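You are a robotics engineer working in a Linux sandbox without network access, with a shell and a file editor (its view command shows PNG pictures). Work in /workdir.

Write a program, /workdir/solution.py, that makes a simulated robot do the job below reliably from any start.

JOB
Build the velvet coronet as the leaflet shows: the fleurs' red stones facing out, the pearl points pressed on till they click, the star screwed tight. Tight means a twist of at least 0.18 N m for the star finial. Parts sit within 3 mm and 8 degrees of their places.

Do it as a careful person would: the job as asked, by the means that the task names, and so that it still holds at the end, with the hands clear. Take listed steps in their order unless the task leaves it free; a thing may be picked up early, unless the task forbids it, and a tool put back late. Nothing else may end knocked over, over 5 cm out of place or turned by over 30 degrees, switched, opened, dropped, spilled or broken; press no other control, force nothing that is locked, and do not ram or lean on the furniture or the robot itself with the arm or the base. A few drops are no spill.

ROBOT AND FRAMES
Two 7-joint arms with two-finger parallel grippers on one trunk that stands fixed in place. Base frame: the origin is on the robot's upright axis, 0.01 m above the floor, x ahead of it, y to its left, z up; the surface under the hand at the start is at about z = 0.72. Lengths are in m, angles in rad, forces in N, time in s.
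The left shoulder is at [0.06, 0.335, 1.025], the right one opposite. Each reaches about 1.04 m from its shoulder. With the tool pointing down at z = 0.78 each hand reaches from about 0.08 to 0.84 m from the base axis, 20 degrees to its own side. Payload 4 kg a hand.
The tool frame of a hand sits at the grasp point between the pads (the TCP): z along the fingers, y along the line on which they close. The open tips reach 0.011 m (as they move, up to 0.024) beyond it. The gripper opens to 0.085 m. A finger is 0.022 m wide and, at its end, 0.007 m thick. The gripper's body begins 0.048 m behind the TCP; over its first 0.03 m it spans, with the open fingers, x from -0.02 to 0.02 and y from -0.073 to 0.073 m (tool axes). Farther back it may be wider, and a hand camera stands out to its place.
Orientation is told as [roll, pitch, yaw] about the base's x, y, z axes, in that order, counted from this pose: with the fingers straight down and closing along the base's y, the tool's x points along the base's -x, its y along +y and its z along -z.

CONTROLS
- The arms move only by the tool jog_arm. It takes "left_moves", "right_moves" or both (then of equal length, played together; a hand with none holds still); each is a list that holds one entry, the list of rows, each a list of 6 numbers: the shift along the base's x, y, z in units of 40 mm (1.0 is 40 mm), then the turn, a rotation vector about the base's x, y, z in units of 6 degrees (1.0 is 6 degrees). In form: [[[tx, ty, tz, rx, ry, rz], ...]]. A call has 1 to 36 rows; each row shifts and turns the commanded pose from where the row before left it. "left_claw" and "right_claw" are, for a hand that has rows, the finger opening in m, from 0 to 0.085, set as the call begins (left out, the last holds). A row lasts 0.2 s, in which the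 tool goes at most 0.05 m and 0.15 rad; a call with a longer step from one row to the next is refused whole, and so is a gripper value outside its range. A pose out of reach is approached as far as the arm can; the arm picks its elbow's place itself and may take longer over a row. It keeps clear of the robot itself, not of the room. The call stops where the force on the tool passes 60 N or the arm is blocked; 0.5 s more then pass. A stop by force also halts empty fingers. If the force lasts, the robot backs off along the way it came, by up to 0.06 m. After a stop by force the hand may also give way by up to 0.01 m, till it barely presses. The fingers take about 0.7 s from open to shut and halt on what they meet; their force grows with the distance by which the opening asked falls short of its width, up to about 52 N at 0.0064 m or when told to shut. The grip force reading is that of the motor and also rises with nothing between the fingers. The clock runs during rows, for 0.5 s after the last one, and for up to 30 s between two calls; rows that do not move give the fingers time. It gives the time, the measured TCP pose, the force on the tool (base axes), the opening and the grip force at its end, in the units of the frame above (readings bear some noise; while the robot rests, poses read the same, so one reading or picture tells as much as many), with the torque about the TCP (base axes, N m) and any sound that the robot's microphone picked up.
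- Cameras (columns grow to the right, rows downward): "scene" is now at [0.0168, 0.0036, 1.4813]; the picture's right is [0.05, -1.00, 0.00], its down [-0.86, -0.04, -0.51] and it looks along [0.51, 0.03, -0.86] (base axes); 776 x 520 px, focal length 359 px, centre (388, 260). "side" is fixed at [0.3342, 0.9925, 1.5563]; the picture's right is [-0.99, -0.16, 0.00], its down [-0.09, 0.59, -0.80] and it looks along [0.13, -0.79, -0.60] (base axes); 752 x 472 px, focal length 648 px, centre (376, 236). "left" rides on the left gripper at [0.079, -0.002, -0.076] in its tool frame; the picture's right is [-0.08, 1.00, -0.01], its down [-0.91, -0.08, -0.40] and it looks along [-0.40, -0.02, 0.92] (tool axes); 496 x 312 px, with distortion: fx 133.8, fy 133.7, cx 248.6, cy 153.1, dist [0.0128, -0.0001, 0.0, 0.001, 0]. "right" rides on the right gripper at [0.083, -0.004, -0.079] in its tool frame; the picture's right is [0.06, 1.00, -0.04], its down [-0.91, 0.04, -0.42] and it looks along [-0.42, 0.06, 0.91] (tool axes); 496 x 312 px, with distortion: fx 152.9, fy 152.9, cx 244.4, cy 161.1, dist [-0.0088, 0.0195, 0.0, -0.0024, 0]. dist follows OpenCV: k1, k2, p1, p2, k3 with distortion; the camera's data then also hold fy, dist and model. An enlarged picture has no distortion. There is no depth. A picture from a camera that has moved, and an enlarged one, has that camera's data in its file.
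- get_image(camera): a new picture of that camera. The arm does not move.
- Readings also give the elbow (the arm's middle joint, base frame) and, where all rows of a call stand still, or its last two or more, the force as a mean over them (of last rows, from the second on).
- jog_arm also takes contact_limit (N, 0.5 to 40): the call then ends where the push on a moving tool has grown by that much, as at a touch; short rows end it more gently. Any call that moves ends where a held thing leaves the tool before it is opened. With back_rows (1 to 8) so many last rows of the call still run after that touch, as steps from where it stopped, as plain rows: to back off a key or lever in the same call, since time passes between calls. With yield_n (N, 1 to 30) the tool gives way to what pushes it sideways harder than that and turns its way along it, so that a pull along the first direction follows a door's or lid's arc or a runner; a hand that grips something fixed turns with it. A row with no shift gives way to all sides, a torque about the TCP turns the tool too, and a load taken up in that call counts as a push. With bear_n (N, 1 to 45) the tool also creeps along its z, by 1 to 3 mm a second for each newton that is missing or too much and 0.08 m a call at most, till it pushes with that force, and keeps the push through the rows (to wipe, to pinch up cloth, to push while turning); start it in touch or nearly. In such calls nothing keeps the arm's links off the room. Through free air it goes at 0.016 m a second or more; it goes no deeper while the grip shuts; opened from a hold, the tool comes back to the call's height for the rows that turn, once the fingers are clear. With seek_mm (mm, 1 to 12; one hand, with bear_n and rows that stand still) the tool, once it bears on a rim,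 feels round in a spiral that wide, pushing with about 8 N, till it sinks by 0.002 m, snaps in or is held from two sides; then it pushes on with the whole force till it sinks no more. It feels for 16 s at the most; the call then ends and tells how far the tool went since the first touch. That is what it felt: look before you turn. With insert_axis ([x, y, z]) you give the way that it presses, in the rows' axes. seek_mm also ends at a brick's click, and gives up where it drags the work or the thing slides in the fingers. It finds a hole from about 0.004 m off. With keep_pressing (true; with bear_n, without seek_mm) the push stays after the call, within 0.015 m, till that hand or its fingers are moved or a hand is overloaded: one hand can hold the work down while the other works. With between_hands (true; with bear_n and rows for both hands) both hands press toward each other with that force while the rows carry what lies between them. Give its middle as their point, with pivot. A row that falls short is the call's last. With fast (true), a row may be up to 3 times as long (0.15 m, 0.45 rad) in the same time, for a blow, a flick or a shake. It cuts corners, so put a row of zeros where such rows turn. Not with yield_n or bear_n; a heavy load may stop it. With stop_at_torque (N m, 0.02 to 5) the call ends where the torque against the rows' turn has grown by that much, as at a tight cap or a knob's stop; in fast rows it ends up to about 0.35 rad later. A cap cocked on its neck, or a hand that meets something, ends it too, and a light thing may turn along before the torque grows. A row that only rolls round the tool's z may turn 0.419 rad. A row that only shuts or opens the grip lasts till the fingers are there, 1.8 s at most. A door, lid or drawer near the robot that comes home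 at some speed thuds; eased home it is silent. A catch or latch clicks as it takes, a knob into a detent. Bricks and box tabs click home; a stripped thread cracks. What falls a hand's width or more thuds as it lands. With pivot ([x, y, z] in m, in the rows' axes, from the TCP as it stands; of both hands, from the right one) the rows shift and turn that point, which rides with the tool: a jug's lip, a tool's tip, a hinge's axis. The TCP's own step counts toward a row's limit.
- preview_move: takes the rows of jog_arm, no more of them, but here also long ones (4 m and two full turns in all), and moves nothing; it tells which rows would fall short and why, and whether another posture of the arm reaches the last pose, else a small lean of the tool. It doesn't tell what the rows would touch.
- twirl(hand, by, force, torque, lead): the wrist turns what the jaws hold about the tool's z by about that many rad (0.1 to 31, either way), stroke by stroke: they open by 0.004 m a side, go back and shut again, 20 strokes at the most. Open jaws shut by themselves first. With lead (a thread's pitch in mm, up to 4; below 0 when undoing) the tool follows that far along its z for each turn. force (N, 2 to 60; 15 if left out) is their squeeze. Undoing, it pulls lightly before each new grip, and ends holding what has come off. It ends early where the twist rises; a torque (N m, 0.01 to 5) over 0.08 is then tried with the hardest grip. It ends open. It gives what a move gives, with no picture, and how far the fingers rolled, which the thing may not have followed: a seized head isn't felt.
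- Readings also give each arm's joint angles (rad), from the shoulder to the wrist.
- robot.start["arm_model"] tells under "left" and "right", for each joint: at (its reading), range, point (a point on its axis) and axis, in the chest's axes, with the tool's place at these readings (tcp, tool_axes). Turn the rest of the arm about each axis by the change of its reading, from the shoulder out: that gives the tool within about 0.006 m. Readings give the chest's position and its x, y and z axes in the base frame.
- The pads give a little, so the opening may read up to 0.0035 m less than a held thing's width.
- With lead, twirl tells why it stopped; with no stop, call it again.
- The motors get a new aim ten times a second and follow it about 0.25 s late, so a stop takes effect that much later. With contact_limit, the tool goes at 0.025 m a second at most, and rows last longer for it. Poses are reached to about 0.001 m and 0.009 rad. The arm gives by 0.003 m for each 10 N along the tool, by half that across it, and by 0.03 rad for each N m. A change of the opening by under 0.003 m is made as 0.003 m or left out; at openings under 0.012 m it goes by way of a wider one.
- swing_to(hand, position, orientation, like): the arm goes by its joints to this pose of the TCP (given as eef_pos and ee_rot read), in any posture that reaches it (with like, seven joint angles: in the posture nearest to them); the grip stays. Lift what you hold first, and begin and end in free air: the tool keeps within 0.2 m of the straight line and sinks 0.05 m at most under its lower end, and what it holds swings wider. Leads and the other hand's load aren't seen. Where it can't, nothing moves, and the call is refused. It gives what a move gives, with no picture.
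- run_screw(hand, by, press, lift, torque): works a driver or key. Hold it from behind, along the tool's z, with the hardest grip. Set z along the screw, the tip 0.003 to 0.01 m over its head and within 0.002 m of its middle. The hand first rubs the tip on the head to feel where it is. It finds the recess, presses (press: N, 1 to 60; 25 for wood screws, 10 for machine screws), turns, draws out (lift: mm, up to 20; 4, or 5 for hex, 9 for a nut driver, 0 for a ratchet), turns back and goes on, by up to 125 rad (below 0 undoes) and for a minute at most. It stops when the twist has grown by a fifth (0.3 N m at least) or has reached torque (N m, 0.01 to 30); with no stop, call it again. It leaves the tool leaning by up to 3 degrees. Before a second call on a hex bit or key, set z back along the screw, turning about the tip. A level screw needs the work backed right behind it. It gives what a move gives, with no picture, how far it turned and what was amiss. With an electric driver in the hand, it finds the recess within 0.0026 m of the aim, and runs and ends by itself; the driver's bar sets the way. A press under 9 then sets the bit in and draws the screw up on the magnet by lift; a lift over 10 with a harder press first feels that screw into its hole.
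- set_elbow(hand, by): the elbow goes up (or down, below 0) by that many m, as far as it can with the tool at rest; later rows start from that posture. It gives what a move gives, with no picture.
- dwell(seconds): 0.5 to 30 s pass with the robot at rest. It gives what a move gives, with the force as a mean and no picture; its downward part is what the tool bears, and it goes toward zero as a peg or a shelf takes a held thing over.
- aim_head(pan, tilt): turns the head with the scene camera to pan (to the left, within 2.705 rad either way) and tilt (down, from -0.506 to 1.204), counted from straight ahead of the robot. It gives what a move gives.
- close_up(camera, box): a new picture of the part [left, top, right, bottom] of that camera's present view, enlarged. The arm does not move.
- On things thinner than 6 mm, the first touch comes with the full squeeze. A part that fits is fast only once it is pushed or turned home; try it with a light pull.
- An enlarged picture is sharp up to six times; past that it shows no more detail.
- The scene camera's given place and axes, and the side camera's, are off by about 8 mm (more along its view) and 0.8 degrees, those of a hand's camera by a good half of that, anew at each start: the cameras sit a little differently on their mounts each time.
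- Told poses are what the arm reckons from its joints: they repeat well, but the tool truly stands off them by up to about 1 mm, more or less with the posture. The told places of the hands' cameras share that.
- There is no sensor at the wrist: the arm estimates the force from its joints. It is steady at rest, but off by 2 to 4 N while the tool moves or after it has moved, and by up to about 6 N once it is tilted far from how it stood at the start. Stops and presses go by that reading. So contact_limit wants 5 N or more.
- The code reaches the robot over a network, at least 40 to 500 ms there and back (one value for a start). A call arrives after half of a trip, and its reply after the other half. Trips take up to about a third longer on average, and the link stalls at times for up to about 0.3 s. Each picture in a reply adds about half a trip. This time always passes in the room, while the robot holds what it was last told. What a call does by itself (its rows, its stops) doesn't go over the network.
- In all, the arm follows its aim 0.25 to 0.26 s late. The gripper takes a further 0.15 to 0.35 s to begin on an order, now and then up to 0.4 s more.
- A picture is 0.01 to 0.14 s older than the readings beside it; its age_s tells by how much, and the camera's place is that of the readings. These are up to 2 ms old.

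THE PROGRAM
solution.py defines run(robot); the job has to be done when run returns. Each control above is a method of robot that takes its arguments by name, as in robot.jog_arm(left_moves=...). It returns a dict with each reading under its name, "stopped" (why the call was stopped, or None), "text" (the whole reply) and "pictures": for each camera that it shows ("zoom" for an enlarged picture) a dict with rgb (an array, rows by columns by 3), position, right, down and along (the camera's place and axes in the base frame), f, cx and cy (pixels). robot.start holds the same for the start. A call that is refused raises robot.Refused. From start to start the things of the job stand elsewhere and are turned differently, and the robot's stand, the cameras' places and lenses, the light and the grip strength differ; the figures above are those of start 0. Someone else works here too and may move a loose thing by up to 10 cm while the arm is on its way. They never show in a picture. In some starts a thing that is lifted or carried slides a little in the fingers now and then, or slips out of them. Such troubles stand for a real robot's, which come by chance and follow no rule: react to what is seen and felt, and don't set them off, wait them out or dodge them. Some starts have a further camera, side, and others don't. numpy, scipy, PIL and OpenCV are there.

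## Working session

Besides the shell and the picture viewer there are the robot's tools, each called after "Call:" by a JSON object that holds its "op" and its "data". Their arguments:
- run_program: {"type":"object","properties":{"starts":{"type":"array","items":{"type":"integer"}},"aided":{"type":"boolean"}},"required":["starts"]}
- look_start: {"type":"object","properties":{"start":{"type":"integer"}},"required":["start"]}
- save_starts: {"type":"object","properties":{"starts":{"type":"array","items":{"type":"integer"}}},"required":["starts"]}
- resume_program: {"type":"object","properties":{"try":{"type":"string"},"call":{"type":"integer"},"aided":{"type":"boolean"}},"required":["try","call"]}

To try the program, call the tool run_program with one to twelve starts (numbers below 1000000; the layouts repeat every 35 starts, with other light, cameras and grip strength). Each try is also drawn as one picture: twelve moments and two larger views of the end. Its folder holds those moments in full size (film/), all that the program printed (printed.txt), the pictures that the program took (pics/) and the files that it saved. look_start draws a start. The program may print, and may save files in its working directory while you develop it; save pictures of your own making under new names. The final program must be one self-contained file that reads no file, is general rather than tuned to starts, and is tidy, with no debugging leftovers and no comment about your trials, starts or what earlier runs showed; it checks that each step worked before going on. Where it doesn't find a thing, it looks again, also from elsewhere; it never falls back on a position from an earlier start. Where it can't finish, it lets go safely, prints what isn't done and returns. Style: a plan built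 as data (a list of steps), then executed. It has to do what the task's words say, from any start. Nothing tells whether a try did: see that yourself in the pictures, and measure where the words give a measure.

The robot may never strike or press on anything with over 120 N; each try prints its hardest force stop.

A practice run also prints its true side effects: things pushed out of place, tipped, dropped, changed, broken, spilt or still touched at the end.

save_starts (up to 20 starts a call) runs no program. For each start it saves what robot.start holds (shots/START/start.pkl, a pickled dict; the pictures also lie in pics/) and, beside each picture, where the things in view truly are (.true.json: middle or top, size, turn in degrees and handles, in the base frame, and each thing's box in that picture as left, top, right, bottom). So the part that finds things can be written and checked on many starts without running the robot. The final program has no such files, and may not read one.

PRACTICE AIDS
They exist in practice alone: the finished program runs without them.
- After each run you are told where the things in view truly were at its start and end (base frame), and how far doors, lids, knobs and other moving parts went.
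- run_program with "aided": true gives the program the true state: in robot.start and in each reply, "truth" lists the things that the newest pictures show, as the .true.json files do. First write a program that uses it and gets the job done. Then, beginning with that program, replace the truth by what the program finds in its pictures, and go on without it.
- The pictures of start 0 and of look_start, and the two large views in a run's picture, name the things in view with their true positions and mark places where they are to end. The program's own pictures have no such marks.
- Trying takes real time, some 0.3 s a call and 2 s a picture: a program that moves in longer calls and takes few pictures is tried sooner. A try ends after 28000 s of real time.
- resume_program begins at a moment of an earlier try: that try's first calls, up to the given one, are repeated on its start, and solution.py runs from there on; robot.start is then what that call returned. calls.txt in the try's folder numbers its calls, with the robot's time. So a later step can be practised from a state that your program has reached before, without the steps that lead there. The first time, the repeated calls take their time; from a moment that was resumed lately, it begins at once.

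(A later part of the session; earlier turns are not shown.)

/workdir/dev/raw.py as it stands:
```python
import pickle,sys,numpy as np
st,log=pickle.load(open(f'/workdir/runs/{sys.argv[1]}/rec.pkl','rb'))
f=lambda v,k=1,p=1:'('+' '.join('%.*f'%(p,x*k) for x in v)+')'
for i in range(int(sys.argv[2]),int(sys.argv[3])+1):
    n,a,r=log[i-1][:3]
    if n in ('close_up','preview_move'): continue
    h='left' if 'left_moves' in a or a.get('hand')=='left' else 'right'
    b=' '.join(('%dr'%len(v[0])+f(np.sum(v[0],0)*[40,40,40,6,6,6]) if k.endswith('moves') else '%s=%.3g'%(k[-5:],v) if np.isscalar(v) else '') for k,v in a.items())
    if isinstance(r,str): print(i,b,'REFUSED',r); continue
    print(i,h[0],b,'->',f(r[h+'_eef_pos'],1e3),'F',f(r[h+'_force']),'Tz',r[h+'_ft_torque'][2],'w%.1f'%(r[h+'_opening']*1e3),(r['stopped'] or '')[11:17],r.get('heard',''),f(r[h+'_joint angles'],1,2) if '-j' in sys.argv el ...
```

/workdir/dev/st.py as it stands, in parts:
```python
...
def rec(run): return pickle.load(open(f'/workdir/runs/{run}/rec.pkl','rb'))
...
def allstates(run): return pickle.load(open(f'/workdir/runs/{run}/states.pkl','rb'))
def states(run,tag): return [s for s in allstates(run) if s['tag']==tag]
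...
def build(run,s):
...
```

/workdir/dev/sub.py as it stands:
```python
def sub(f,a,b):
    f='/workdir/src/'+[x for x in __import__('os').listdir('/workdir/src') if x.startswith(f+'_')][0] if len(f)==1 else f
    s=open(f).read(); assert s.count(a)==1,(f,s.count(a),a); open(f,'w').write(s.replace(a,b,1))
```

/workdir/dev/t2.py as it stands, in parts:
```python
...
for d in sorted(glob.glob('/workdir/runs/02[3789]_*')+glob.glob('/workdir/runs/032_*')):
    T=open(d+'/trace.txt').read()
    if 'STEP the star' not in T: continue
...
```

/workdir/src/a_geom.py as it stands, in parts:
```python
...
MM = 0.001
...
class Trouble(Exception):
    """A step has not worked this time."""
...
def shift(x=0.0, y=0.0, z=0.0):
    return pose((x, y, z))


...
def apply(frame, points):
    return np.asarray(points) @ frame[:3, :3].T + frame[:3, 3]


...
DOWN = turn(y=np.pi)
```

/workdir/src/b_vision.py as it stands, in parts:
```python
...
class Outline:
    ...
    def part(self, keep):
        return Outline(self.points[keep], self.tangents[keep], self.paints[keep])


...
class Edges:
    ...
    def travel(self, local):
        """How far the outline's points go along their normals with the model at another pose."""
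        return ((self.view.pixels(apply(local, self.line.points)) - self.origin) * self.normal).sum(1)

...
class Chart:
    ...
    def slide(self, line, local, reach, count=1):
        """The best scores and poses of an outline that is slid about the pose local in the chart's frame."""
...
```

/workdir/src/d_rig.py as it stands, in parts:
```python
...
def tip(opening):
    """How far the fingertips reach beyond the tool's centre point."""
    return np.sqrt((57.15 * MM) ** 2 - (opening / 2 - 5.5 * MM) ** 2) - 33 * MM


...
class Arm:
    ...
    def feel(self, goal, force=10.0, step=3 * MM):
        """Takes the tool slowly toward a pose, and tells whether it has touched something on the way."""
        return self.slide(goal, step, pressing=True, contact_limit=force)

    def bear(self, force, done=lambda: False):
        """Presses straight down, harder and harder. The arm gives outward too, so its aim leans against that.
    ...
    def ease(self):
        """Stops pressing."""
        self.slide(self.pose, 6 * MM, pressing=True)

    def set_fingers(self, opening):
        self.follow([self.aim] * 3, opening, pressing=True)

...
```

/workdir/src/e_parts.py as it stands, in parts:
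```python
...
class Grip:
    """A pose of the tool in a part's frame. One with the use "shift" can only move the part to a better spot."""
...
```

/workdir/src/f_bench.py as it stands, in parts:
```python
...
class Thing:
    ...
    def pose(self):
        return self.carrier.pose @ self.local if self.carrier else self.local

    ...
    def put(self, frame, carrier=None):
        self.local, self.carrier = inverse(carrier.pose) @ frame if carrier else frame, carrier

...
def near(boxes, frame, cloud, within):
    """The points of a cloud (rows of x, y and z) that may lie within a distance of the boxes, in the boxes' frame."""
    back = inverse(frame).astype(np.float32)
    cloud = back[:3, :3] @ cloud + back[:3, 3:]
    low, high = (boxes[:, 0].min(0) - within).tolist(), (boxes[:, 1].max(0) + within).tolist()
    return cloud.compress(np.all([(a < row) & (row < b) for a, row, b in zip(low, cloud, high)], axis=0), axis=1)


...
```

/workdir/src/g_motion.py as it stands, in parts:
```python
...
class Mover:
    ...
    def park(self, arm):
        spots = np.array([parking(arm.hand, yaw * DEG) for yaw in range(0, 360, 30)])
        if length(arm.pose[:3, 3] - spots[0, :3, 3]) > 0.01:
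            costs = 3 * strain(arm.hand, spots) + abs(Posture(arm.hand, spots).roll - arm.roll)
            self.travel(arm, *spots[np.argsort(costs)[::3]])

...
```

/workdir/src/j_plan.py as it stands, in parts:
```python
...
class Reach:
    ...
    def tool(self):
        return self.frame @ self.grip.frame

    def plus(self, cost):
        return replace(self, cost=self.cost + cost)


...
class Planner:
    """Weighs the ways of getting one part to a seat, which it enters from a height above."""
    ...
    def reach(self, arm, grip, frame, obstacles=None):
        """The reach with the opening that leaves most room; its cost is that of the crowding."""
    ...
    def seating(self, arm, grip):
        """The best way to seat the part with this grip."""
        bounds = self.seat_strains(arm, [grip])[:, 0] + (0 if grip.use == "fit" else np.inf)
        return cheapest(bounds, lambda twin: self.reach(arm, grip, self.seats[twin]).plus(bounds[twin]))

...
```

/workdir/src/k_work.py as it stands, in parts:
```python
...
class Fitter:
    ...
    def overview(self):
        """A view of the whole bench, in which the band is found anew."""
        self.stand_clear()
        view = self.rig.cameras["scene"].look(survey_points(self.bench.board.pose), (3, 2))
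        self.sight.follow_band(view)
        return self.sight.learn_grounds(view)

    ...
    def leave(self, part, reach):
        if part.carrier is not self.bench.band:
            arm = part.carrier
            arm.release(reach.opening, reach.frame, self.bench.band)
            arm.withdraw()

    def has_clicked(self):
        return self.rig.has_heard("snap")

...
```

```bash
cd /workdir && cat src/g_motion.py src/j_plan.py
```

```text
# ---------------------------------------------------------------- getting about

PARKING_JOINTS = [-0.8, 0.3, -0.8, 1.6, 0.2, 1.5, 1.2]


def parking(hand, yaw):
    """A pose for a hand out of the way of the work."""
    return shift(0.36, 0.55 * SIDE[hand], 1.08) @ turn(z=yaw) @ DOWN


def swing_aside(arm):
    """Lifts a hand and takes it aside by the joints, into a good posture."""
    yaw = SIDE[arm.hand] * 120 * DEG
    spot = parking(arm.hand, yaw)[:3, 3]
    if arm.feel(shift(z=max(spot[2] - arm.pose[2, 3], 0)) @ arm.pose, 15, 0.03):
        raise Trouble(f"the {arm.hand} hand has no free way")
    arm.rig.call("swing_to", hand=arm.hand, position=spot.tolist(), orientation=[0, 0, yaw], like=PARKING_JOINTS)
    arm.aim = arm.pose


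def state_of(tool):
    """A tool's position, its tilt about x and y, and its yaw."""
    tilt = unit(np.cross((0, 0, -1), tool[:3, 2])) * np.arccos(np.clip(-tool[2, 2], -1, 1))
    level = turn(*-tilt) @ tool @ DOWN
    return np.r_[tool[:3, 3], tilt[:2], np.arctan2(level[1, 0], level[0, 0])]


def tool_at(state):
    return pose(state[:3]) @ turn(state[3], state[4]) @ turn(z=state[5]) @ DOWN


def sweep(way):
    """How far any point of the hand goes, at most, in this change of state."""
    return length(way[:3]) + 0.2 * length(way[3:5]) + 0.11 * abs(way[5])


def extent(route):
    return length(np.diff(route, axis=0)[:, :3]).sum() + 0.01 * len(route)


def path_along(route):
    """Tool poses a row apart along a list of states, with a pause at each."""
    path = []
    for start, end in zip(route, route[1:]):
        way = end - start
        count = np.ceil(max(length(way[:3]) / 0.035, (length(way[3:5]) + abs(way[5])) / 0.145))
        if count:
            path += [tool_at(start + way * min(row / count, 1)) for row in np.arange(1, count + 2)]
    return path or [tool_at(route[-1])]


def strain(hand, tools):
    """How awkward these tool poses are for an arm; infinite out of its reach."""
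    arm = Posture(hand, tools)
    tilt = np.arccos(np.clip(-tools[..., 2, 2], -1, 1))
    cost = (tilt / 0.5 + 2 * ramp(arm.stretch, 0.68, 0.72) + ramp(arm.stretch, 0.38, 0.28)
            + 2 * np.maximum(ramp(arm.bend, 0.5, 0.2), ramp(abs(arm.swing), 1.3, 2.1))
            + 1.5 * ramp(abs(arm.roll), 2.2, MOST_ROLL))
    possible = ((arm.stretch < 0.72) & (arm.stretch > 0.28) & (arm.bend < 1.85) & (tilt < 56 * DEG)
                & (abs(arm.roll) < np.where(arm.sure, MOST_ROLL, 1.6)))
    return np.where(possible, cost, np.inf)


class Mover:
    """Takes the hands from place to place, clear of all that is known."""

    def __init__(self, rig, bench):
        self.rig, self.bench = rig, bench

    @staticmethod
    def boxes(arm, opening):
        boxes = hand_boxes(max(opening, arm.opening), min(opening, arm.opening))
        load = placed(arm.load.local, arm.load.kind.model) if arm.load else []
        return np.array([*boxes, *((solid.points.min(0), solid.points.max(0)) for solid in load)])

    def obstacles(self, arm):
        other = apply(arm.other.pose, hand_cloud(5 * int(arm.other.opening / (5 * MM) + 1)))
        return np.c_[self.bench.obstacles(arm.load), cloud_of(other, *arm.other.links())]

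    def routes(self, arm, goal):
        """Ways to the goal as lists of states, the short and low ones first. They turn the way that the wrist can."""
        start, end = state_of(arm.aim), state_of(goal)
        twists = Posture(arm.hand, np.array([tool_at(state) for state in np.linspace(start, end, 30)])).twist
        excess = np.unwrap(np.r_[arm.reading("joint angles")[[4, 6]].sum(), twists])[-1] - twists[-1]
        end[5] += SIDE[arm.hand] * excess
        hubs = apply(self.bench.board.pose, [(x, y, 0) for x in (-0.21, 0, 0.21) for y in (-0.12, 0)])
        lowest = min(start[2], end[2])
        usual, slanting = [[start, end]], []
        for height in np.arange(lowest, max(lowest, self.bench.board.position[2] + 0.32) + 0.015, 0.015):
            up, over = (np.r_[state[:2], max(state[2], height), state[3:]] for state in (start, end))
            usual.append([start, up, over, end])
            for x, y, _ in hubs:
                turning = [np.r_[x, y, height, 0, 0, state[5]] for state in (start, end)]
                usual.append([start, up, *turning, over, end])
                slanting += [[start, *turning, over, end], [start, up, *turning, end]]
        return sorted(usual, key=extent) + sorted(slanting, key=extent)

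    @staticmethod
    def within_reach(arm, route):
        states = np.concatenate([np.linspace(a, b, 8) for a, b in zip(route, route[1:])])
        stretch = Posture(arm.hand, np.array([tool_at(state) for state in states])).stretch
        return 0.25 < stretch.min() and stretch.max() < max(0.726, *stretch[[0, -1]] + 2 * MM)

    def free_routes(self, arm, goal, opening):
        """The ways that keep a margin, which is smaller only over a tight spot at either end. Roomy ones come first."""
        boxes, obstacles, routes = self.boxes(arm, opening), self.obstacles(arm), self.routes(arm, goal)
        ends = [(state, self.bench.clearance(boxes, tool_at(state), obstacles) - 3 * MM)
                for state in (routes[0][0], routes[0][-1])]

        @lru_cache(maxsize=None)
        def is_free(start, end, margin, slope):
            way, done = np.subtract(end, start), 0
            while done < sweep(way):
                state = start + way * done / sweep(way)
                least = min(margin, *(room + slope * sweep((state - spot) * (1, 1, 0, 1, 1, 1)) for spot, room in ends))
                spare = self.bench.clearance(boxes, tool_at(state), obstacles) - least
                if spare < 0:
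                    return False
                done += spare + max(0.7 * least, 3 * MM)
            return True

        for terms, route in itertools.product(((12 * MM, 1), (5 * MM, 0.1)), routes):
            if all(is_free(tuple(a), tuple(b), *terms) for a, b in zip(route, route[1:])) and self.within_reach(arm, route):
                yield route

    def gets_to(self, arm, goals, opening):
        for goal in goals:
            routes = self.free_routes(arm, goal, arm.opening if opening is None else opening)
            samples = (route for index, route in enumerate(routes) if np.sqrt(index).is_integer())
            path = next(filter(arm.can_follow, map(path_along, samples)), None)
            if path and not arm.follow(path, opening):
                return True
            arm.setbacks.append(goal)
        return False

    def can_rise(self, arm):
        boxes, obstacles = self.boxes(arm, arm.opening), self.obstacles(arm)
        return all(self.bench.clearance(boxes, shift(z=z) @ arm.pose, obstacles) > 0 for z in np.arange(0.01, 0.35, 0.01))

    def travel(self, arm, *goals, opening=None):
        """Takes the tool to the first of these poses to which there is a free way, if need be from a fresh posture."""
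        if self.gets_to(arm, goals, opening):
            return
        if self.can_rise(arm):
            swing_aside(arm)
            if self.gets_to(arm, goals, opening):
                return
        raise Trouble(f"the {arm.hand} hand has no free way")

    def park(self, arm):
        spots = np.array([parking(arm.hand, yaw * DEG) for yaw in range(0, 360, 30)])
        if length(arm.pose[:3, 3] - spots[0, :3, 3]) > 0.01:
            costs = 3 * strain(arm.hand, spots) + abs(Posture(arm.hand, spots).roll - arm.roll)
            self.travel(arm, *spots[np.argsort(costs)[::3]])

    def lookouts(self, arm, point, distance, aside=0.45):
        """Tool poses in free air from which the hand's camera sees a point past the fingers, easy ones first."""
        tilts = [(0, 0)] + [(0.4 * np.cos(a), 0.4 * np.sin(a)) for a in np.arange(8) * np.pi / 4]
        backs = [pose(-arm.camera.mount[:3, 3] - distance * unit(np.array([-0.1, side, 1]))) for side in (-aside, aside)]
        tools = np.array([tool_at(np.r_[point, tilt, yaw * DEG]) @ back
                          for tilt in tilts for yaw in range(0, 360, 45) for back in backs])
        costs = strain(arm.hand, tools)
        boxes, obstacles = self.boxes(arm, WIDE_OPEN), self.obstacles(arm)
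        return [tools[index] for index in np.argsort(costs)
                if costs[index] < 2.2 and self.bench.clearance(boxes, tools[index], obstacles) > 0.03]

    def two_lookouts(self, arm, point, radius):
        """Two easy tool poses from which the camera has a free view of a point, from different sides."""
        spots = np.array([spot for more in (0.12, 0.16, 0.22) for spot in self.lookouts(arm, point, radius + more)])
        if not len(spots):
            raise Trouble(f"the {arm.hand} hand cannot get a view there")
        eyes, rolls = (spots @ arm.camera.mount)[:, :3, 3], Posture(arm.hand, spots).roll
        blinds = self.bench.blinds(*(thing for thing in self.bench.known() if length((thing.position - point)[:2]) < 0.03))
        shade = np.mean([hidden(eyes, point + mark, blinds) for mark in lathe([(0.012, 0)], "air", 6).points], 0)
        costs = strain(arm.hand, spots) + 25 * length(eyes - point) + 8 * shade + [arm.wariness(spot) for spot in spots]
        one = np.argmin(costs + 0.2 * abs(rolls - arm.roll))
        spread = length(unit(eyes - point) - unit(eyes[one] - point))
        return spots[one], spots[np.argmin(costs + 0.2 * abs(rolls - rolls[one]) - 5 * np.minimum(spread, 0.8))]

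    def watch(self, holder):
        """Takes the other hand to where its camera sees this one's load from the side."""
        arm, part = holder.other, holder.load
        marks = apply(part.pose, part.kind.cloud[::len(part.kind.cloud) // 40])
        blinds = holder.solids() + self.bench.blinds(part, self.bench.band)

        def cost(tool):
            eye = apply(tool, arm.camera.mount[:3, 3])
            wrists = apply(tool, (0, 0, -WRIST)) - apply(holder.pose, (0, 0, -WRIST))
            return (strain(arm.hand, tool) + arm.wariness(tool) + 8 * hidden(marks, eye, blinds).mean()
                    + 6 * length(eye - part.position) + 6 * ramp(SIDE[arm.hand] * wrists[1], 0.2, 0)
                    + 5 * ramp(abs(unit(eye - part.position) @ holder.pose[:3, 1]), 0.75, 0))

        spots = [spot for distance in (0.22, 0.3, 0.4) for spot in self.lookouts(arm, part.position, distance, 0.95)]
        self.travel(arm, *sorted(spots, key=cost)[:6], arm.aim)


# ---------------------------------------------------------------- choosing hands and grips

DETOUR = {"fit": 0, "pass": 3, "shift": 10}


@dataclass
class Reach:
    """A way for an arm to hold a part that is at the pose frame, and how wide the fingers open there."""
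    arm: Arm = None
    grip: Grip = None
    frame: np.ndarray = None
    opening: float = 0
    cost: float = np.inf

    def __bool__(self):
        return bool(self.cost < np.inf)

    @property
    def tool(self):
        return self.frame @ self.grip.frame

    def plus(self, cost):
        return replace(self, cost=self.cost + cost)


def swept_boxes(width, margin):
    """The room that a hand needs to come at something so wide and shut on it."""
    return hand_boxes(width + 2 * margin, width) - [(0, 0, BACK_OFF), (0, 0, 0)]


def crowding(room):
    return np.interp(room / MM, (-1.5, 0, 1, 3, 7), (14, 5, 2, 0.6, 0), left=np.inf)


def cheapest(bounds, offer, best=Reach()):
    """The cheapest of the reaches that offer gives for the indices of an array of lower bounds on their costs."""
    for index in np.argsort(bounds, axis=None):
        if bounds.flat[index] >= best.cost - 0.3:
            break
        best = min(best, offer(*np.unravel_index(index, bounds.shape)), key=lambda reach: reach.cost)
    return best


def strains(arm, frames, grips):
    """The arm's strain for each of a part's poses and each grip."""
    return strain(arm.hand, np.array(frames)[:, None] @ np.array([grip.frame for grip in grips]))


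class Planner:
    """Weighs the ways of getting one part to a seat, which it enters from a height above."""

    def __init__(self, rig, bench, part, seat, height):
        self.arms, self.bench, self.kind = list(rig.arms.values()), bench, part.kind
        self.seats = np.array([seat @ twin for twin in part.kind.twins])
        self.hovers = shift(z=height) @ self.seats
        self.obstacles = bench.obstacles(part)
        self.fitting = [grip for grip in part.kind.grips if grip.use == "fit"]
        self.costs = {}

    def reach(self, arm, grip, frame, obstacles=None):
        """The reach with the opening that leaves most room; its cost is that of the crowding."""
        tool = frame @ grip.frame
        if (self.bench.headroom(hand_boxes(grip.width, grip.width), tool) < 0.2 * MM
                or strain(arm.hand, tool @ shift(z=-BACK_OFF)) == np.inf):
            return Reach()
        points = near(swept_boxes(grip.width, 7 * MM), tool, self.obstacles if obstacles is None else obstacles, 7 * MM)
        offers = []
        for margin in (7 * MM, 4 * MM, 2 * MM):
            boxes = swept_boxes(grip.width, margin)
            room = min(gap(boxes, points, 7 * MM), self.bench.headroom(boxes, tool) + 2 * MM, margin)
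            offers.append(Reach(arm, grip, frame, grip.width + 2 * margin, crowding(room) + arm.wariness(tool)))
            if room > 0.6 * margin:
                break
        return min(offers, key=lambda reach: reach.cost)

    def seat_strains(self, arm, grips):
        return np.maximum(strains(arm, self.seats, grips), strains(arm, self.hovers, grips))

    def seating(self, arm, grip):
        """The best way to seat the part with this grip."""
        bounds = self.seat_strains(arm, [grip])[:, 0] + (0 if grip.use == "fit" else np.inf)
        return cheapest(bounds, lambda twin: self.reach(arm, grip, self.seats[twin]).plus(bounds[twin]))

    def handing(self, arm, grip):
        """The best way for the other hand to take the part, in the air, from this grip."""
        if grip.use != "pass":
            return Reach()
        spots = apply(self.bench.board.pose, list(itertools.product((-0.2, 0.15, 0.22), (-0.07, 0), (0.09, 0.14))))
        facing = turn(z=-np.arctan2(grip.frame[1, 2], grip.frame[0, 2]))
        frames = np.array([pose(spot) @ turn(z=(yaw - 90 * SIDE[arm.hand]) * DEG) @ turn(y=lean * DEG) @ facing
                           for spot in spots for yaw in range(-45, 46, 15) for lean in (25, 35, 45, 55)])
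        boxes, hand = hand_boxes(grip.width + 0.016, grip.width), hand_cloud(int(grip.width / MM))
        own = strains(arm, frames, [grip])[:, 0] + 10 * (frames[:, 2, 3] - spots[0, 2])
        for index in np.flatnonzero(own < np.inf):
            own[index] += crowding(self.bench.clearance(boxes, frames[index] @ grip.frame, self.obstacles) - 0.015)
        later = self.seat_strains(arm.other, self.fitting).min(0)
        meeting = 0.5 * (own[:, None] + strains(arm.other, frames, self.fitting)) - 1
        meeting += [taking.cost for taking in self.fitting]

        def offer(frame, taking):
            obstacles = np.c_[self.obstacles, cloud_of(apply(frames[frame] @ grip.frame, hand))]
            reach = self.reach(arm.other, self.fitting[taking], frames[frame], obstacles)
            return reach and reach.plus(meeting[frame, taking] + self.onward(arm.other, reach.grip))

        few = meeting <= np.sort(meeting, axis=0)[5]
        return cheapest(np.where(few, meeting + later, np.inf), offer)

    def onward(self, arm, grip):
        """About what it costs to get the part from this grip into its seat."""
        held = inverse(grip.frame)[:3]
        axes = held[:, 2 if self.kind.folds > 1 else slice(1, 3)]
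        key = (arm, grip.use, *np.rint(5 * axes).flat, *np.rint(held[:, 3] / (4 * MM)) * (grip.use == "fit"))
        if key not in self.costs:
            self.costs[key] = min(self.seating(arm, grip).cost, DETOUR["pass"] + self.handing(arm, grip).cost)
        return min(self.costs[key], DETOUR["shift"])

    def picking_bounds(self, frames):
        """The cost of picking before crowding, and the least that can follow: by arm, pose and grip."""
        grips = self.kind.grips
        own = np.array([strains(arm, frames, grips) for arm in self.arms]) + [grip.cost for grip in grips]
        seating = np.array([self.seat_strains(arm, grips).min(0, keepdims=True) for arm in self.arms])
        detours = np.array([DETOUR[grip.use] for grip in grips])
        return own, np.where(detours, detours, np.minimum(seating, DETOUR["shift"]))

    def picking(self, frame):
        """The best way to pick the part up from this pose by one of its holds, counting all that must follow."""
        own, later = self.picking_bounds([frame])

        def offer(*index):
            arm, grip = self.arms[index[0]], self.kind.grips[index[2]]
            reach = self.reach(arm, grip, frame)
            return reach and reach.plus(own[index] + self.onward(arm, grip))

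        return cheapest(own + later, offer)

    def fetching(self, frame):
        """The best way to pick the part up, if need be with a grip that only gets it out of a tight spot."""
        best = self.picking(frame)
        if best.cost < DETOUR["shift"] + 1 or self.kind.radius > 0.04:
            return best
        foot = shift(*frame[:2, 3], apply(frame, self.kind.corners)[:, 2].min())
        leans = [shift(aside * MM, 0, height * MM) @ DOWN @ turn(x=roll * DEG) @ turn(y=pitch * DEG)
                 @ shift(x=11 * MM * np.sign(pitch))
                 for aside, height, roll, pitch in itertools.product(
                     range(-15, 16, 3), (1, 3, 7), (0, -12, 12), range(-50, 51, 10))]
        tips = np.concatenate([foot @ turn(z=yaw * DEG) @ leans for yaw in range(0, 360, 10)])
        bounds = DETOUR["shift"] + np.array([strain(arm.hand, tips @ shift(z=-tip(0.02))) for arm in self.arms])

        def offer(arm, index):
            grip = self.kind.grip("shift", inverse(frame) @ tips[index], 0)
            return self.reach(self.arms[arm], grip, frame).plus(bounds[arm, index] + grip.cost) if grip else Reach()

        return cheapest(bounds + 1, offer, best)

    def free_spots(self):
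        """Places on the felt with room round them, the roomiest first."""
        grid = itertools.product(np.arange(-0.27, 0.271, 0.01), np.arange(-0.1, 0.101, 0.01), (0,))
        spots = apply(self.bench.board.pose, list(grid))
        room = cKDTree(self.obstacles[:2].T).query(spots[:, :2])[0]
        chosen = []
        while not chosen or room.max() > self.kind.radius + 6 * MM:
            chosen.append(spots[room.argmax()])
            room[length(spots - chosen[-1]) < 0.05] = 0
        return chosen

    def laying(self, arm, grip, rests):
        """The best way to set the part down from this grip in one of these rests, so that it is easy to take afresh."""
        fingers = hand_boxes(grip.width, grip.width)[:, BOX_CORNERS, range(3)]
        rests = [shift(z=MM - min(apply(rest @ grip.frame, fingers)[..., 2].min(), 0)) @ rest for rest in rests]
        frames = [pose(spot) @ turn(z=yaw * DEG) @ rest for spot in self.free_spots() for yaw in range(0, 360, 45)
                  for rest in rests]
        drops = np.array([apply(frame, self.kind.corners)[:, 2].min() for frame in frames]) - self.bench.board.position[2]
        own = strains(arm, frames, [grip])[:, 0] + drops / MM
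        bounds = own + np.add(*self.picking_bounds(frames)).min((0, 2))

        def offer(index):
            reach = self.reach(arm, grip, frames[index])
            return reach and reach.plus(own[index] + min(self.picking(frames[index]).cost, 30))

        return cheapest(np.minimum(bounds + 2, own + 30), offer)
```

```bash
cd /workdir && grep "TROUBLE\|inplace False" runs/040_*/trace.txt | grep -v start132 | sed 's/runs\/040_start//; s/\/trace.txt//' | cut -c1-130; cat > dev/e39.py <<'EOF'
from sub import sub
sub('k','''            top = pose(apply(part.pose, (0, 0, part.kind.half)), reach.tool[:3, :3]) @ shift(z=-tip(0))
            self.mover.travel(arm, shift(z=0.02) @ top, opening=0)
''','''            tips = Grip("fit", shift(z=part.kind.half + tip(0)) @ DOWN, 0, 0)
            planner = Planner(self.rig, self.bench, part, part.pose, 0.02)
            upright = min((planner.seating(arm, tips), planner.seating(arm.other, tips).plus(1)), key=lambda way: way.cost)
            arm, top = (upright or reach).arm, (upright or replace(reach, grip=tips)).tool
            self.mover.park(arm.other)
            self.mover.travel(arm, shift(z=0.02) @ top, opening=0)
''')
sub('k','''            arm.slide(shift(z=0.03) @ top)
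        if not self.has_clicked():
            raise Trouble("it has not clicked")
''','''            arm.slide(shift(z=0.03) @ top)
            if not self.has_clicked():
                arm.setbacks.append(top)
                self.overview()
                raise Trouble("it has not clicked")
''')
EOF
cd dev && python3 e39.py; grep -n "def press" -A26 ../src/k_work.py; cat x_drop.py | head -30; cat z_dev.py | tail -30
```

```text
100:[717]  inplace False 0.29 (1.0 0.5 -0.2 8.5 -14.3 -2.2) t0
100:[719]  inplace False 0.00 (0.0 0.0 0.0 0.0 0.0 0.0) t0
55:[362] TROUBLE the pearl point is no longer where it was
58:[225] TROUBLE the part has slipped
58:[443] TROUBLE the dome has not gone in
59:[523] TROUBLE the fingers have not got hold of the part
59:[619] TROUBLE the fingers have not got hold of the part
60:[694]  inplace False 0.48 (-1.7 -0.0 -2.3 2.2 -16.2 1.8) t0
63:[182] TROUBLE the fleur at 270 degrees has not gone in
63:[564] TROUBLE the part has slipped
63:[780]  inplace False 0.23 (-0.4 0.9 -0.3 9.1 -0.8 -4.0) t0
63:[782]  inplace False 0.00 (0.0 0.0 0.0 0.0 0.0 0.0) t0
64:[645] TROUBLE the fingers have not got hold of the part
64:[755]  inplace False 0.34 (0.1 -0.1 -0.2 2.2 -0.3 -10.9) t0
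66:[50] TROUBLE the band has moved
253:    def press(self, part, reach):
254-        """Presses a part down till it has clicked: in the fingers, and if that won't do, under their tips."""
255-        arm = reach.arm
256-        if arm.load:
257-            arm.bear(48, self.has_clicked)
258-            self.leave(part, reach)
259-        if not self.has_clicked():
260-            tips = Grip("fit", shift(z=part.kind.half + tip(0)) @ DOWN, 0, 0)
261-            planner = Planner(self.rig, self.bench, part, part.pose, 0.02)
262-            upright = min((planner.seating(arm, tips), planner.seating(arm.other, tips).plus(1)), key=lambda way: way.cost)
263-            arm, top = (upright or reach).arm, (upright or replace(reach, grip=tips)).tool
264-            self.mover.park(arm.other)
265-            self.mover.travel(arm, shift(z=0.02) @ top, opening=0)
266-            arm.set_fingers(0)
267-            arm.feel(shift(z=-8 * MM) @ top, 6, 2 * MM)
268-            arm.bear(52, self.has_clicked)
269-            arm.ease()
270-            arm.slide(shift(z=0.03) @ top)
271-            if not self.has_clicked():
272-                arm.setbacks.append(top)
273-                self.overview()
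274-                raise Trouble("it has not clicked")
275-
276-    def twist(self, arm, angle, **options):
277-        """Turns the tool clockwise about the post while it keeps pressing, and tells whether something stopped it."""
278-        post, count = pose(self.bench.band.position), int(angle / 0.14) + 1
279-        lean = difference(arm.pose, arm.aim)


def work_off(self, steps):
    b=self.bench; key=tuple(np.round(b.band.position[:2]*1e3))
    modes={(466,47):'A',(572,-20):'A',(461,37):'A',(588,17):'D',(458,-71):'C',(487,19):'C'}
    mode=next((m for k,m in modes.items() if length(np.subtract(k,key))<3.5),'B')
    rng=np.random.default_rng(int(abs(b.band.position.sum())*1e7))
    drops={'A':[1,2,3,4,5,6,7,8],'B':[11,12,13],'C':[9,10],'D':[8]}[mode]
    for i,step in enumerate(PLAN[:drops[-1]+1]):
        self.rig.start_afresh()
        if i not in drops: persist(10,self.mount,step); continue
        def carry():
            self.take_stock(step); reach=self.bring(step); arm=reach.arm; self.mover.park(arm.other)
            r,a=rng.uniform(5,75 if i<8 else 55)*MM,rng.uniform(0,6.28); c=b.band.position
            if i in (3,6,7): r,c=rng.uniform(3,8)*MM,arm.load.position
            d=c+(r*np.cos(a),r*np.sin(a),0)-arm.load.position
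            goals=[shift(d[0],d[1],h)@arm.aim for h in np.arange(0,.2,.01)]
            goal=next(g for g in goals if b.clearance(self.mover.boxes(arm,arm.opening),g,self.mover.obstacles(arm))>10*MM)
            self.mover.travel(arm,goal); return arm,r
        try: arm,r=persist(4,carry)
        except Trouble: break
        part=arm.load; T=part.pose; arm.load=None; arm.set_fingers(arm.grip.width+0.012); part.put(None); arm.withdraw()
        self.stand_clear()
        views=[self.rig.cameras["scene"].look(survey_points(b.board.pose),(3,2))]
        for a in self.rig.arms.values():
            with suppress(Trouble): views+=self.close_views(a,apply(b.band.pose,(0,0,.04)),0.1,(2,2))
        note('dropped',self.rig,b,part=b.parts.index(part),views=[v.key for v in views],truth=REC.truth,last=T)
        for t in REC.truth:
            if t['name']==TN.get(step.name,step.name):
                q=apply(inverse(b.band.pose),t['centre'])/b.mm
class Recorder:
    def __init__(s, robot):
        s._r=robot; s.start=robot.start; s.Refused=robot.Refused; s.log=[]; s.truth={}; s.wait=0
        s._note(robot.start)
    def _note(s,rep):
        if rep.get('truth'): s.truth=rep['truth']
    def __getattr__(s,name):
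        if name.startswith('_'): raise AttributeError(name)
        def f(**a):
            t=time.time()
            try: rep=getattr(s._r,name)(**a)
            except s.Refused as e:
                s.log.append((name,a,str(e))); raise
            s.wait+=time.time()-t; rep=dict(rep,real=time.time()-t)
            s._note(rep); s.log.append((name,a,strip(rep))); return rep
        return f
def strip(rep):
    d=dict(rep); d['pictures']={k:{**p,'rgb':cv2.imencode('.png',p['rgb'],[cv2.IMWRITE_PNG_COMPRESSION,1])[1]} for k,p in rep.get('pictures',{}).items()}
    return d
_run=run
def run(robot):
    global REC
    REC=Recorder(robot); t=time.time()
    try: _run(REC)
    except Exception: print('CRASH',traceback.format_exc()[-900:])
    finally:
        pickle.dump((strip(robot.start),REC.log),open('rec.pkl','wb'))
        pickle.dump(STATES,open('states.pkl','wb'))
        open('trace.txt','w').write('\n'.join(TRACE)+'\n')
        print('real %.0f wait %.0f cpu %.0f calls %d pics %d'%(time.time()-t,REC.wait,time.process_time(),len(REC.log),sum(n=='close_up' for n,_,_ in REC.log)))
```

```bash
cd /workdir && cat > dev/e40.py <<'EOF'
from sub import sub
sub('k','''        arm = reach.arm
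        if arm.load:
            arm.bear(48, self.has_clicked)
            self.leave(part, reach)
        if not self.has_clicked():
            tips = Grip("fit", shift(z=part.kind.half + tip(0)) @ DOWN, 0, 0)
            planner = Planner(self.rig, self.bench, part, part.pose, 0.02)
            upright = min((planner.seating(arm, tips), planner.seating(arm.other, tips).plus(1)), key=lambda way: way.cost)
            arm, top = (upright or reach).arm, (upright or replace(reach, grip=tips)).tool
            self.mover.park(arm.other)
            self.mover.travel(arm, shift(z=0.02) @ top, opening=0)
            arm.set_fingers(0)
            arm.feel(shift(z=-8 * MM) @ top, 6, 2 * MM)
            arm.bear(52, self.has_clicked)
            arm.ease()
            arm.slide(shift(z=0.03) @ top)
            if not self.has_clicked():
                arm.setbacks.append(top)
                self.overview()
                raise Trouble("it has not clicked")
''','''        if reach.arm.load:
            reach.arm.bear(48, self.has_clicked)
            self.leave(part, reach)
        if not self.has_clicked():
            self.press_with_tips(part, reach.arm)
        if not self.has_clicked():
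            self.overview()
            raise Trouble("it has not clicked")

    def press_with_tips(self, part, near):
        """Presses on a part from straight above with a shut hand, the near one if that will do."""
        tips = Grip("fit", shift(z=part.kind.half + tip(0)) @ DOWN, 0, 0)
        planner = Planner(self.rig, self.bench, part, part.pose, 0.02)
        reach = min(planner.seating(near, tips), planner.seating(near.other, tips).plus(1), key=lambda way: way.cost)
        if not reach:
            raise Trouble("there is no room to press on it")
        arm = reach.arm
        self.mover.park(arm.other)
        self.mover.travel(arm, shift(z=0.02) @ reach.tool, opening=0)
        arm.set_fingers(0)
        arm.feel(shift(z=-8 * MM) @ reach.tool, 6, 2 * MM)
        arm.bear(52, self.has_clicked)
        arm.ease()
        arm.slide(shift(z=0.03) @ reach.tool)
        arm.setbacks.append(reach.tool)
''')
EOF
cd dev && python3 e40.py; cat > q9.py <<'EOF'
from st import *
C=[]
for run in sorted(os.path.basename(os.path.dirname(f)) for f in glob.glob('/workdir/runs/0[234][0789]*/states.pkl')):
    if run<'028': continue
    for s0 in states(run,'insert'):
        if not 4<=s0['step']<8: continue
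        F,s=build(run,s0); r=s['reach']; part=r.arm.load; part.put(r.frame,F.bench.band); r.arm.load=None
        tips = Grip("fit", shift(z=part.kind.half + tip(0)) @ DOWN, 0, 0); P=Planner(F.rig,F.bench,part,part.pose,.02)
        C.append([P.seating(a,tips).cost for a in (r.arm,r.arm.other)])
    rec.cache_clear(); allstates.cache_clear()
C=np.array(C); print(len(C),np.sort(C[:,0])[-8:],np.sort(C.min(1))[-8:],(C[:,1]+1<C[:,0]).sum())
EOF
python3 q9.py; cd ..; grep -B22 -A8 "dome has not gone" runs/040_start58/trace.txt | grep -v "touch" | cut -c1-130;  grep -B16 -A6 "has not gone" runs/040_start63/trace.txt | grep -v "touch" | cut -c1-130; grep -B4 "not got hold" runs/040_start{59,64}/trace.txt -h | cut -c1-120
```

```text
163 [0.943 1.125 1.127 1.151 1.298 1.653   inf   inf] [0.688 0.769 0.894 0.902 0.936 0.943 1.653   inf] 5
[378]  gripped 13.90 (-0.4 -0.5 -0.8 0.3 -0.1 0.1)
[390]  aim (0.4 -0.2 -0.3 -0.3 0.3 -0.1) band (-0.3 0.2 -0.6) t0 part t0
[390]  insert left fit tilt1 w14 open28 cost 0.0
[392]  inserted (0.1 -0.4 0.8 0.2 -0.1 -0.0) F (-2.8 0.0 3.1)
[394]   ! jog_arm  snap
[394]  bear (0.1 0.3 -1.5 -0.1 0.1 0.1) F (-4.0 1.3 18.3)
[399]  inplace True 0.56 (0.1 -0.1 -0.3 -0.4 -0.8 2.0) t0
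[399] STEP the dome clock 700.50
[407]  inspect dome (-320.9 -91.2 38.8) 0.62 t0
[410]  confirm (-0.0 0.0 -0.4 -0.2 0.1 0.0) 0.53 low -0.14 t0
[410]  close_in right fit tilt15 w18 open32 cost 1.5
[412]  gripped 17.70 (-0.4 0.2 -0.2 0.3 0.0 -0.0)
[421]  aim (0.5 0.0 -0.9 0.1 -0.7 -0.0) band (0.1 -0.2 0.0) t0 part t1
[421]  insert right fit tilt16 w18 open32 cost 1.0
[443] TROUBLE the dome has not gone in
[443] STEP the dome clock 763.20
[454]  aim (-0.7 -0.2 -0.5 -0.2 -1.3 -0.3) band (-0.5 0.2 -0.1) t0 part t1
[454]  insert right fit tilt17 w18 open32 cost 1.0
[457]  inserted (0.5 0.0 0.2 -0.3 -0.3 0.0) F (-2.0 -0.6 0.9)
[462]  inplace True 0.51 (0.9 -0.4 0.0 -0.4 -0.2 0.1) t0
[462] STEP the silver arch clock 794.40
[470]  inspect silver arch (-221.4 39.6 45.4) 0.37 t1
[133]  inserted (0.3 -0.6 -0.0 -0.2 0.2 0.2) F (-1.4 0.2 1.3)
[138]  inplace True 0.38 (-0.1 -0.4 0.9 0.4 0.7 0.6) t0
[138] STEP the fleur at 270 degrees clock 255.30
[146]  inspect fleur (150.3 104.7 31.7) 0.55 t0
[149]  confirm (0.1 0.3 -0.2 0.0 -0.3 -0.2) 0.43 low 1.02 t0
[149]  close_in right fit tilt0 w4 open18 cost 2.1
[151]  gripped 4.80 (0.3 0.1 0.7 0.1 0.2 0.3)
[160]  aim (0.3 0.1 0.6 -0.3 0.7 -0.8) band (0.1 0.4 -0.3) t0 part t1
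[160]  insert right fit tilt1 w4 open8 cost 2.0
[182] TROUBLE the fleur at 270 degrees has not gone in
[182] STEP the fleur at 270 degrees clock 317.80
[193]  aim (-0.4 0.1 3.5 -0.4 0.2 0.2) band (-1.6 -0.6 0.5) t0 part t0
[193]  insert right fit tilt2 w4 open8 cost 5.8
[195]  inserted (-0.2 0.5 -0.3 -0.1 -0.2 -0.1) F (0.4 0.0 1.4)
[200]  inplace True 0.33 (-0.6 -0.0 2.0 0.2 -0.6 -0.2) t0
[508] STEP the star clock 933.00
[516]  inspect star (353.6 55.5 -1.4) 0.50 t101
[519]  confirm (0.1 0.1 -0.1 -0.6 0.3 0.1) 0.46 low 0.79 t101
[519]  close_in left shift tilt20 w34 open48 cost 11.4
[523] TROUBLE the fingers have not got hold of the part
--
[607]  close_in right fit tilt0 w5 open64 cost inf
[609]  gripped 5.50 (1.1 -1.0 -0.5 -0.1 0.2 -0.2)
[612]  twist 180.00 did 180.09 z 142.95 yaw 160.40 T 0.09 F (5.1 1.3 18.4) w 5.50 j7 -1.80
[616]  close_in right fit tilt0 w5 open64 cost inf
[619] TROUBLE the fingers have not got hold of the part
--
[632]  close_in right fit tilt0 w5 open64 cost inf
[634]  gripped 5.40 (-1.3 0.1 0.5 0.1 -0.1 -0.1)
[638]  twist 180.00 did 179.52 z 142.58 yaw 161.06 T 0.01 F (-1.2 2.0 21.3) w 5.40 j7 -1.92
[642]  close_in right fit tilt0 w5 open64 cost inf
[645] TROUBLE the fingers have not got hold of the part
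```

```bash
cd /workdir && python3 dev/raw.py 040_start58 421 444 | cut -c1-140; python3 dev/raw.py 040_start58 455 458| cut -c1-140; echo; python3 dev/raw.py 040_start63 160 182| cut -c1-140;  python3 dev/raw.py 040_start63 194 196| cut -c1-140; echo; python3 dev/raw.py 040_start59 612 622| cut -c1-140; python3 dev/raw.py 040_start64 641 646| cut -c1-140; sed -i 's/        C.append(\(.*\))$/        C.append(\1)\n        if C[-1][0]>9: print(run,s0["n"],C[-1],r.frame[:3,3],[ (p.kind.name,p.position) for p in F.bench.loose() if p.known and length((p.position-part.position)[:2])<.05])/' dev/q9.py; cd dev; python3 q9.py
```

```text
422 r 3r(-0.7 -0.2 -12.9 0.1 -0.6 0.1) -> (432.4 55.5 978.9) F (-0.3 1.2 0.1) Tz 0.12 w17.7   
423 r 36r(0.0 -0.1 -106.5 0.0 -0.0 -0.0) limit=8 -> (432.8 56.5 964.5) F (-0.3 1.8 0.0) Tz 0.06 w17.7 row 8   
424 r 3r(0.0 -0.1 14.5 0.0 -0.0 -0.0) -> (432.1 55.2 979.0) F (1.1 1.1 -1.3) Tz 0.14 w17.7   
425 r 1r(1.7 -0.1 0.0 0.0 -0.0 0.0) -> (433.5 55.6 978.4) F (1.4 0.3 -0.6) Tz 0.16 w17.7   
426 r 36r(0.1 -0.1 -106.4 0.0 -0.0 0.0) limit=8 -> (433.8 55.8 964.0) F (-2.3 0.6 -2.1) Tz 0.17 w17.7 row 8   
427 r 3r(0.1 -0.2 15.0 0.0 -0.0 0.0) -> (434.2 54.8 980.7) F (-1.3 0.2 -1.2) Tz 0.05 w17.7   
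428 r 1r(-0.8 1.4 -0.5 0.0 -0.0 0.0) -> (433.2 56.2 979.9) F (-0.9 1.1 0.2) Tz 0.05 w17.7   
429 r 36r(0.0 0.0 -106.7 0.0 -0.0 -0.0) limit=8 -> (433.5 56.6 963.6) F (-1.3 -1.0 -1.8) Tz 0.06 w17.7 row 8   
430 r 3r(0.0 0.1 15.4 0.0 -0.0 -0.0) -> (433.0 56.3 979.5) F (0.0 0.1 -2.8) Tz 0.1 w17.7   
431 r 1r(-1.5 0.0 -0.1 0.0 -0.0 0.0) -> (432.1 55.9 979.4) F (-0.2 0.5 -2.0) Tz 0.04 w17.7   
432 r 36r(-0.1 0.1 -106.6 -0.1 -0.0 0.0) limit=8 -> (431.8 56.3 965.1) F (-1.6 2.3 2.1) Tz 0.05 w17.7 row 7   
433 r 3r(-0.1 0.1 13.8 -0.1 -0.0 0.0) -> (431.6 56.1 978.9) F (-0.3 -1.6 -0.9) Tz 0.22 w17.7   
434 r 1r(-0.8 -1.3 0.0 -0.1 -0.0 0.0) -> (430.7 55.0 979.0) F (0.5 0.5 -2.0) Tz 0.02 w17.7   
435 r 36r(0.0 0.0 -106.5 -0.1 -0.0 0.0) limit=8 -> (431.3 55.4 972.6) F (0.8 -0.8 -0.4) Tz 0.05 w17.7 row 5   
436 r 2r(0.0 0.0 6.5 -0.1 -0.0 0.0) -> (430.6 54.9 979.6) F (-0.5 0.0 -1.3) Tz -0.1 w17.7   
437 r 1r(0.9 -1.4 -0.2 0.0 0.0 0.0) -> (431.9 54.1 979.9) F (-1.3 0.2 -2.0) Tz 0.01 w17.7   
438 r 36r(-0.1 -0.1 -106.7 0.0 0.0 0.0) limit=8 -> (431.8 53.8 964.9) F (-0.8 0.4 0.9) Tz 0.07 w17.7 row 7   
439 r 3r(-0.1 -0.1 14.3 0.0 0.0 0.0) -> (431.7 54.0 980.2) F (-0.5 -0.1 -2.8) Tz -0.08 w17.7   
440 r 1r(1.6 -0.1 -0.4 -0.1 0.1 0.0) -> (433.2 52.8 978.6) F (0.1 0.8 -1.9) Tz -0.11 w17.7   
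441 r 36r(0.0 0.2 -106.4 -0.0 0.1 0.0) limit=8 -> (433.3 53.3 973.2) F (-0.3 0.1 -0.9) Tz 0.17 w17.7 row 5   
442 r 1r(0.0 0.2 5.7 -0.0 0.1 0.0) -> (432.9 53.4 978.3) F (-1.8 0.2 -2.2) Tz -0.02 w17.7   
443 r 2r(0.0 0.0 15.0 0.0 0.0 0.0) -> (432.8 53.5 994.0) F (-1.7 -0.1 -0.1) Tz 0.01 w17.7   
444 r conds=0.5 -> (432.9 53.5 993.7) F (-1.8 -0.1 -0.1) Tz 0.01 w17.7   
455 r 3r(-0.1 0.4 -12.4 0.9 0.9 0.0) -> (442.1 50.5 977.7) F (-1.7 -0.8 -0.9) Tz -0.02 w17.7   
456 r 36r(-0.0 -0.0 -106.3 0.0 0.0 -0.0) limit=8 -> (442.2 50.5 870.4) F (-1.2 0.4 0.0) Tz -0.1 w17.7   
457 r 14r(-0.0 -0.0 -41.3 0.0 0.0 -0.0) limit=8 -> (442.5 50.5 841.8) F (-2.0 -0.6 0.9) Tz -0.15 w17.7 row 13  
458 r 1r(0.5 0.0 -0.0 -0.3 -0.3 0.0) -> (442.4 50.5 842.0) F (-1.8 0.1 0.6) Tz -0.14 w17.7   

161 r 2r(0.3 1.0 -11.5 -0.7 0.3 -1.1) -> (540.4 62.1 846.9) F (0.4 -1.7 1.1) Tz -0.12 w4.8   
162 r 10r(0.0 -0.0 -29.6 0.1 -0.0 -0.0) limit=8 -> (540.2 62.7 831.1) F (0.6 -0.4 1.7) Tz -0.1 w4.8 row 8   
163 r 3r(0.0 -0.0 15.3 0.0 -0.0 -0.0) -> (539.8 62.3 846.5) F (1.0 -1.1 -1.0) Tz -0.06 w4.8   
164 r 1r(1.8 -0.1 -0.0 0.1 -0.0 -0.0) -> (542.3 62.1 846.5) F (-0.6 -0.5 -0.5) Tz -0.1 w4.8   
165 r 10r(-0.1 -0.0 -29.5 -0.1 0.0 -0.0) limit=8 -> (542.1 62.5 845.1) F (-0.3 -0.6 1.3) Tz -0.18 w4.8 row 3   
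166 r 1r(-0.1 -0.0 1.5 -0.1 0.0 -0.0) -> (542.4 61.7 847.5) F (0.3 -1.4 0.6) Tz -0.03 w4.8   
167 r 1r(-0.9 1.5 -0.3 -0.1 0.0 -0.0) -> (540.9 62.9 847.0) F (0.7 -0.8 0.1) Tz -0.04 w4.8   
168 r 10r(0.1 0.2 -29.7 0.1 -0.0 -0.0) limit=8 -> (541.0 63.4 831.5) F (1.2 0.9 0.8) Tz -0.14 w4.8 row 8   
169 r 3r(0.1 0.1 15.0 0.0 -0.0 -0.0) -> (540.7 63.3 846.6) F (1.0 0.1 -1.6) Tz -0.18 w4.8   
170 r 1r(-1.4 0.0 -0.0 0.0 0.0 -0.0) -> (539.5 64.1 846.2) F (0.7 -0.3 0.0) Tz -0.11 w4.8   
171 r 10r(0.1 -0.2 -29.4 -0.0 0.0 0.1) limit=8 -> (539.9 63.5 831.2) F (0.1 -1.3 1.3) Tz -0.1 w4.8 row 8   
172 r 3r(0.0 -0.1 15.4 -0.0 0.0 0.0) -> (539.5 63.7 846.8) F (0.2 -0.2 -1.7) Tz -0.12 w4.8   
173 r 1r(-0.7 -1.5 -0.1 -0.1 0.0 0.0) -> (539.4 62.1 846.3) F (0.6 -0.4 1.0) Tz -0.11 w4.8   
174 r 10r(-0.2 -0.0 -29.5 -0.0 0.0 0.1) limit=8 -> (539.4 62.4 831.0) F (0.3 -1.1 2.3) Tz -0.06 w4.8 row 8   
175 r 3r(-0.1 -0.0 15.4 -0.0 0.0 0.0) -> (538.7 62.4 847.4) F (-0.1 -1.4 0.3) Tz -0.21 w4.8   
176 r 1r(0.9 -1.5 -0.3 -0.0 0.0 0.0) -> (539.4 60.2 845.9) F (-0.7 -0.9 -1.4) Tz -0.11 w4.8   
177 r 10r(0.1 0.1 -29.3 -0.0 0.0 0.1) limit=8 -> (539.7 60.7 831.0) F (-0.7 -1.1 1.6) Tz -0.01 w4.8 row 8   
178 r 3r(0.0 0.1 15.4 -0.0 0.0 0.0) -> (539.8 60.4 846.0) F (0.7 0.5 -2.6) Tz -0.17 w4.8   
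179 r 1r(1.6 0.1 0.1 0.0 -0.0 -0.1) -> (541.3 60.4 846.2) F (-0.1 -0.8 -1.2) Tz -0.15 w4.8   
180 r 10r(-0.0 0.1 -29.4 0.0 -0.0 -0.1) limit=8 -> (541.2 61.0 845.2) F (-0.8 -0.8 0.0) Tz -0.12 w4.8 row 4   
181 r 1r(-0.0 0.1 1.3 0.0 -0.0 -0.1) -> (541.6 60.5 846.2) F (1.1 -0.1 -1.0) Tz -0.18 w4.8   
182 r 2r(0.0 0.0 15.0 0.0 0.0 0.0) -> (541.2 60.6 862.3) F (-0.7 -0.8 -2.1) Tz -0.18 w4.8   
194 r 2r(-1.5 -0.6 -8.4 -0.2 0.4 0.8) -> (539.3 61.5 849.1) F (1.9 0.4 0.4) Tz 0.02 w4.8   
195 r 10r(-0.1 -0.0 -29.2 0.0 0.0 0.0) limit=8 -> (538.9 61.9 831.2) F (0.4 0.0 1.4) Tz -0.09 w4.8 row 9   
196 r 1r(-0.2 0.5 -0.1 -0.1 -0.2 -0.1) -> (538.9 62.0 831.3) F (0.4 -0.1 1.6) Tz -0.09 w4.8   

612 r 23r(-2.3 2.3 0.0 -0.3 -1.8 -180.0) orque=0.25 -> (384.0 -15.5 915.8) F (5.1 1.3 18.4) Tz 0.09 w5.5   
613 r 2r(4.9 -0.8 9.3 0.2 -0.6 -0.3) -> (384.2 -15.7 915.8) F (-1.2 2.8 1.5) Tz 0.09 w5.5   
614 r 3r(0.0 0.0 0.0 0.0 0.0 0.0) _claw=0.064 -> (385.9 -17.3 916.0) F (2.5 0.5 1.1) Tz -0.12 w63.6   
616 r 23r(-0.7 0.4 0.7 -0.5 1.5 180.2) _claw=0.064 -> (385.3 -16.5 915.6) F (2.0 0.4 1.0) Tz -0.09 w63.6   
617 r 1r(-0.6 0.4 0.3 -0.0 -0.0 0.1) limit=10 -> (385.3 -16.6 915.4) F (2.1 0.3 1.1) Tz -0.09 w63.6   
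618 r 3r(0.0 0.0 0.0 0.0 0.0 0.0) _claw=0.064 -> (385.3 -16.5 915.4) F (2.2 0.3 1.1) Tz -0.09 w63.6   
619 r 4r(0.0 0.0 40.0 0.0 0.0 0.0) -> (385.4 -16.2 956.2) F (1.6 0.9 0.0) Tz -0.03 w63.6   
642 r 23r(0.8 -1.0 -0.2 0.5 0.4 180.1) _claw=0.064 -> (539.2 -4.9 925.9) F (0.4 0.5 0.0) Tz -0.13 w63.9   
643 r 1r(0.7 -0.4 -0.1 -0.0 0.0 0.1) limit=10 -> (539.0 -4.8 925.7) F (0.4 0.6 0.0) Tz -0.13 w63.9   
644 r 3r(0.0 0.0 0.0 0.0 0.0 0.0) _claw=0.064 -> (539.0 -4.8 925.7) F (0.4 0.5 0.0) Tz -0.14 w63.9   
645 r 4r(0.0 0.0 40.0 0.0 0.0 0.0) -> (539.8 -5.2 966.1) F (0.3 0.2 0.6) Tz 0.01 w63.9   
028_start87 236 [inf, np.float64(0.00024665824398980446)] [0.635 0.098 0.8  ] []
040_start66 275 [inf, inf] [0.693 0.016 0.791] []
163 [0.943 1.125 1.127 1.151 1.298 1.653   inf   inf] [0.688 0.769 0.894 0.902 0.936 0.943 1.653   inf] 5
```

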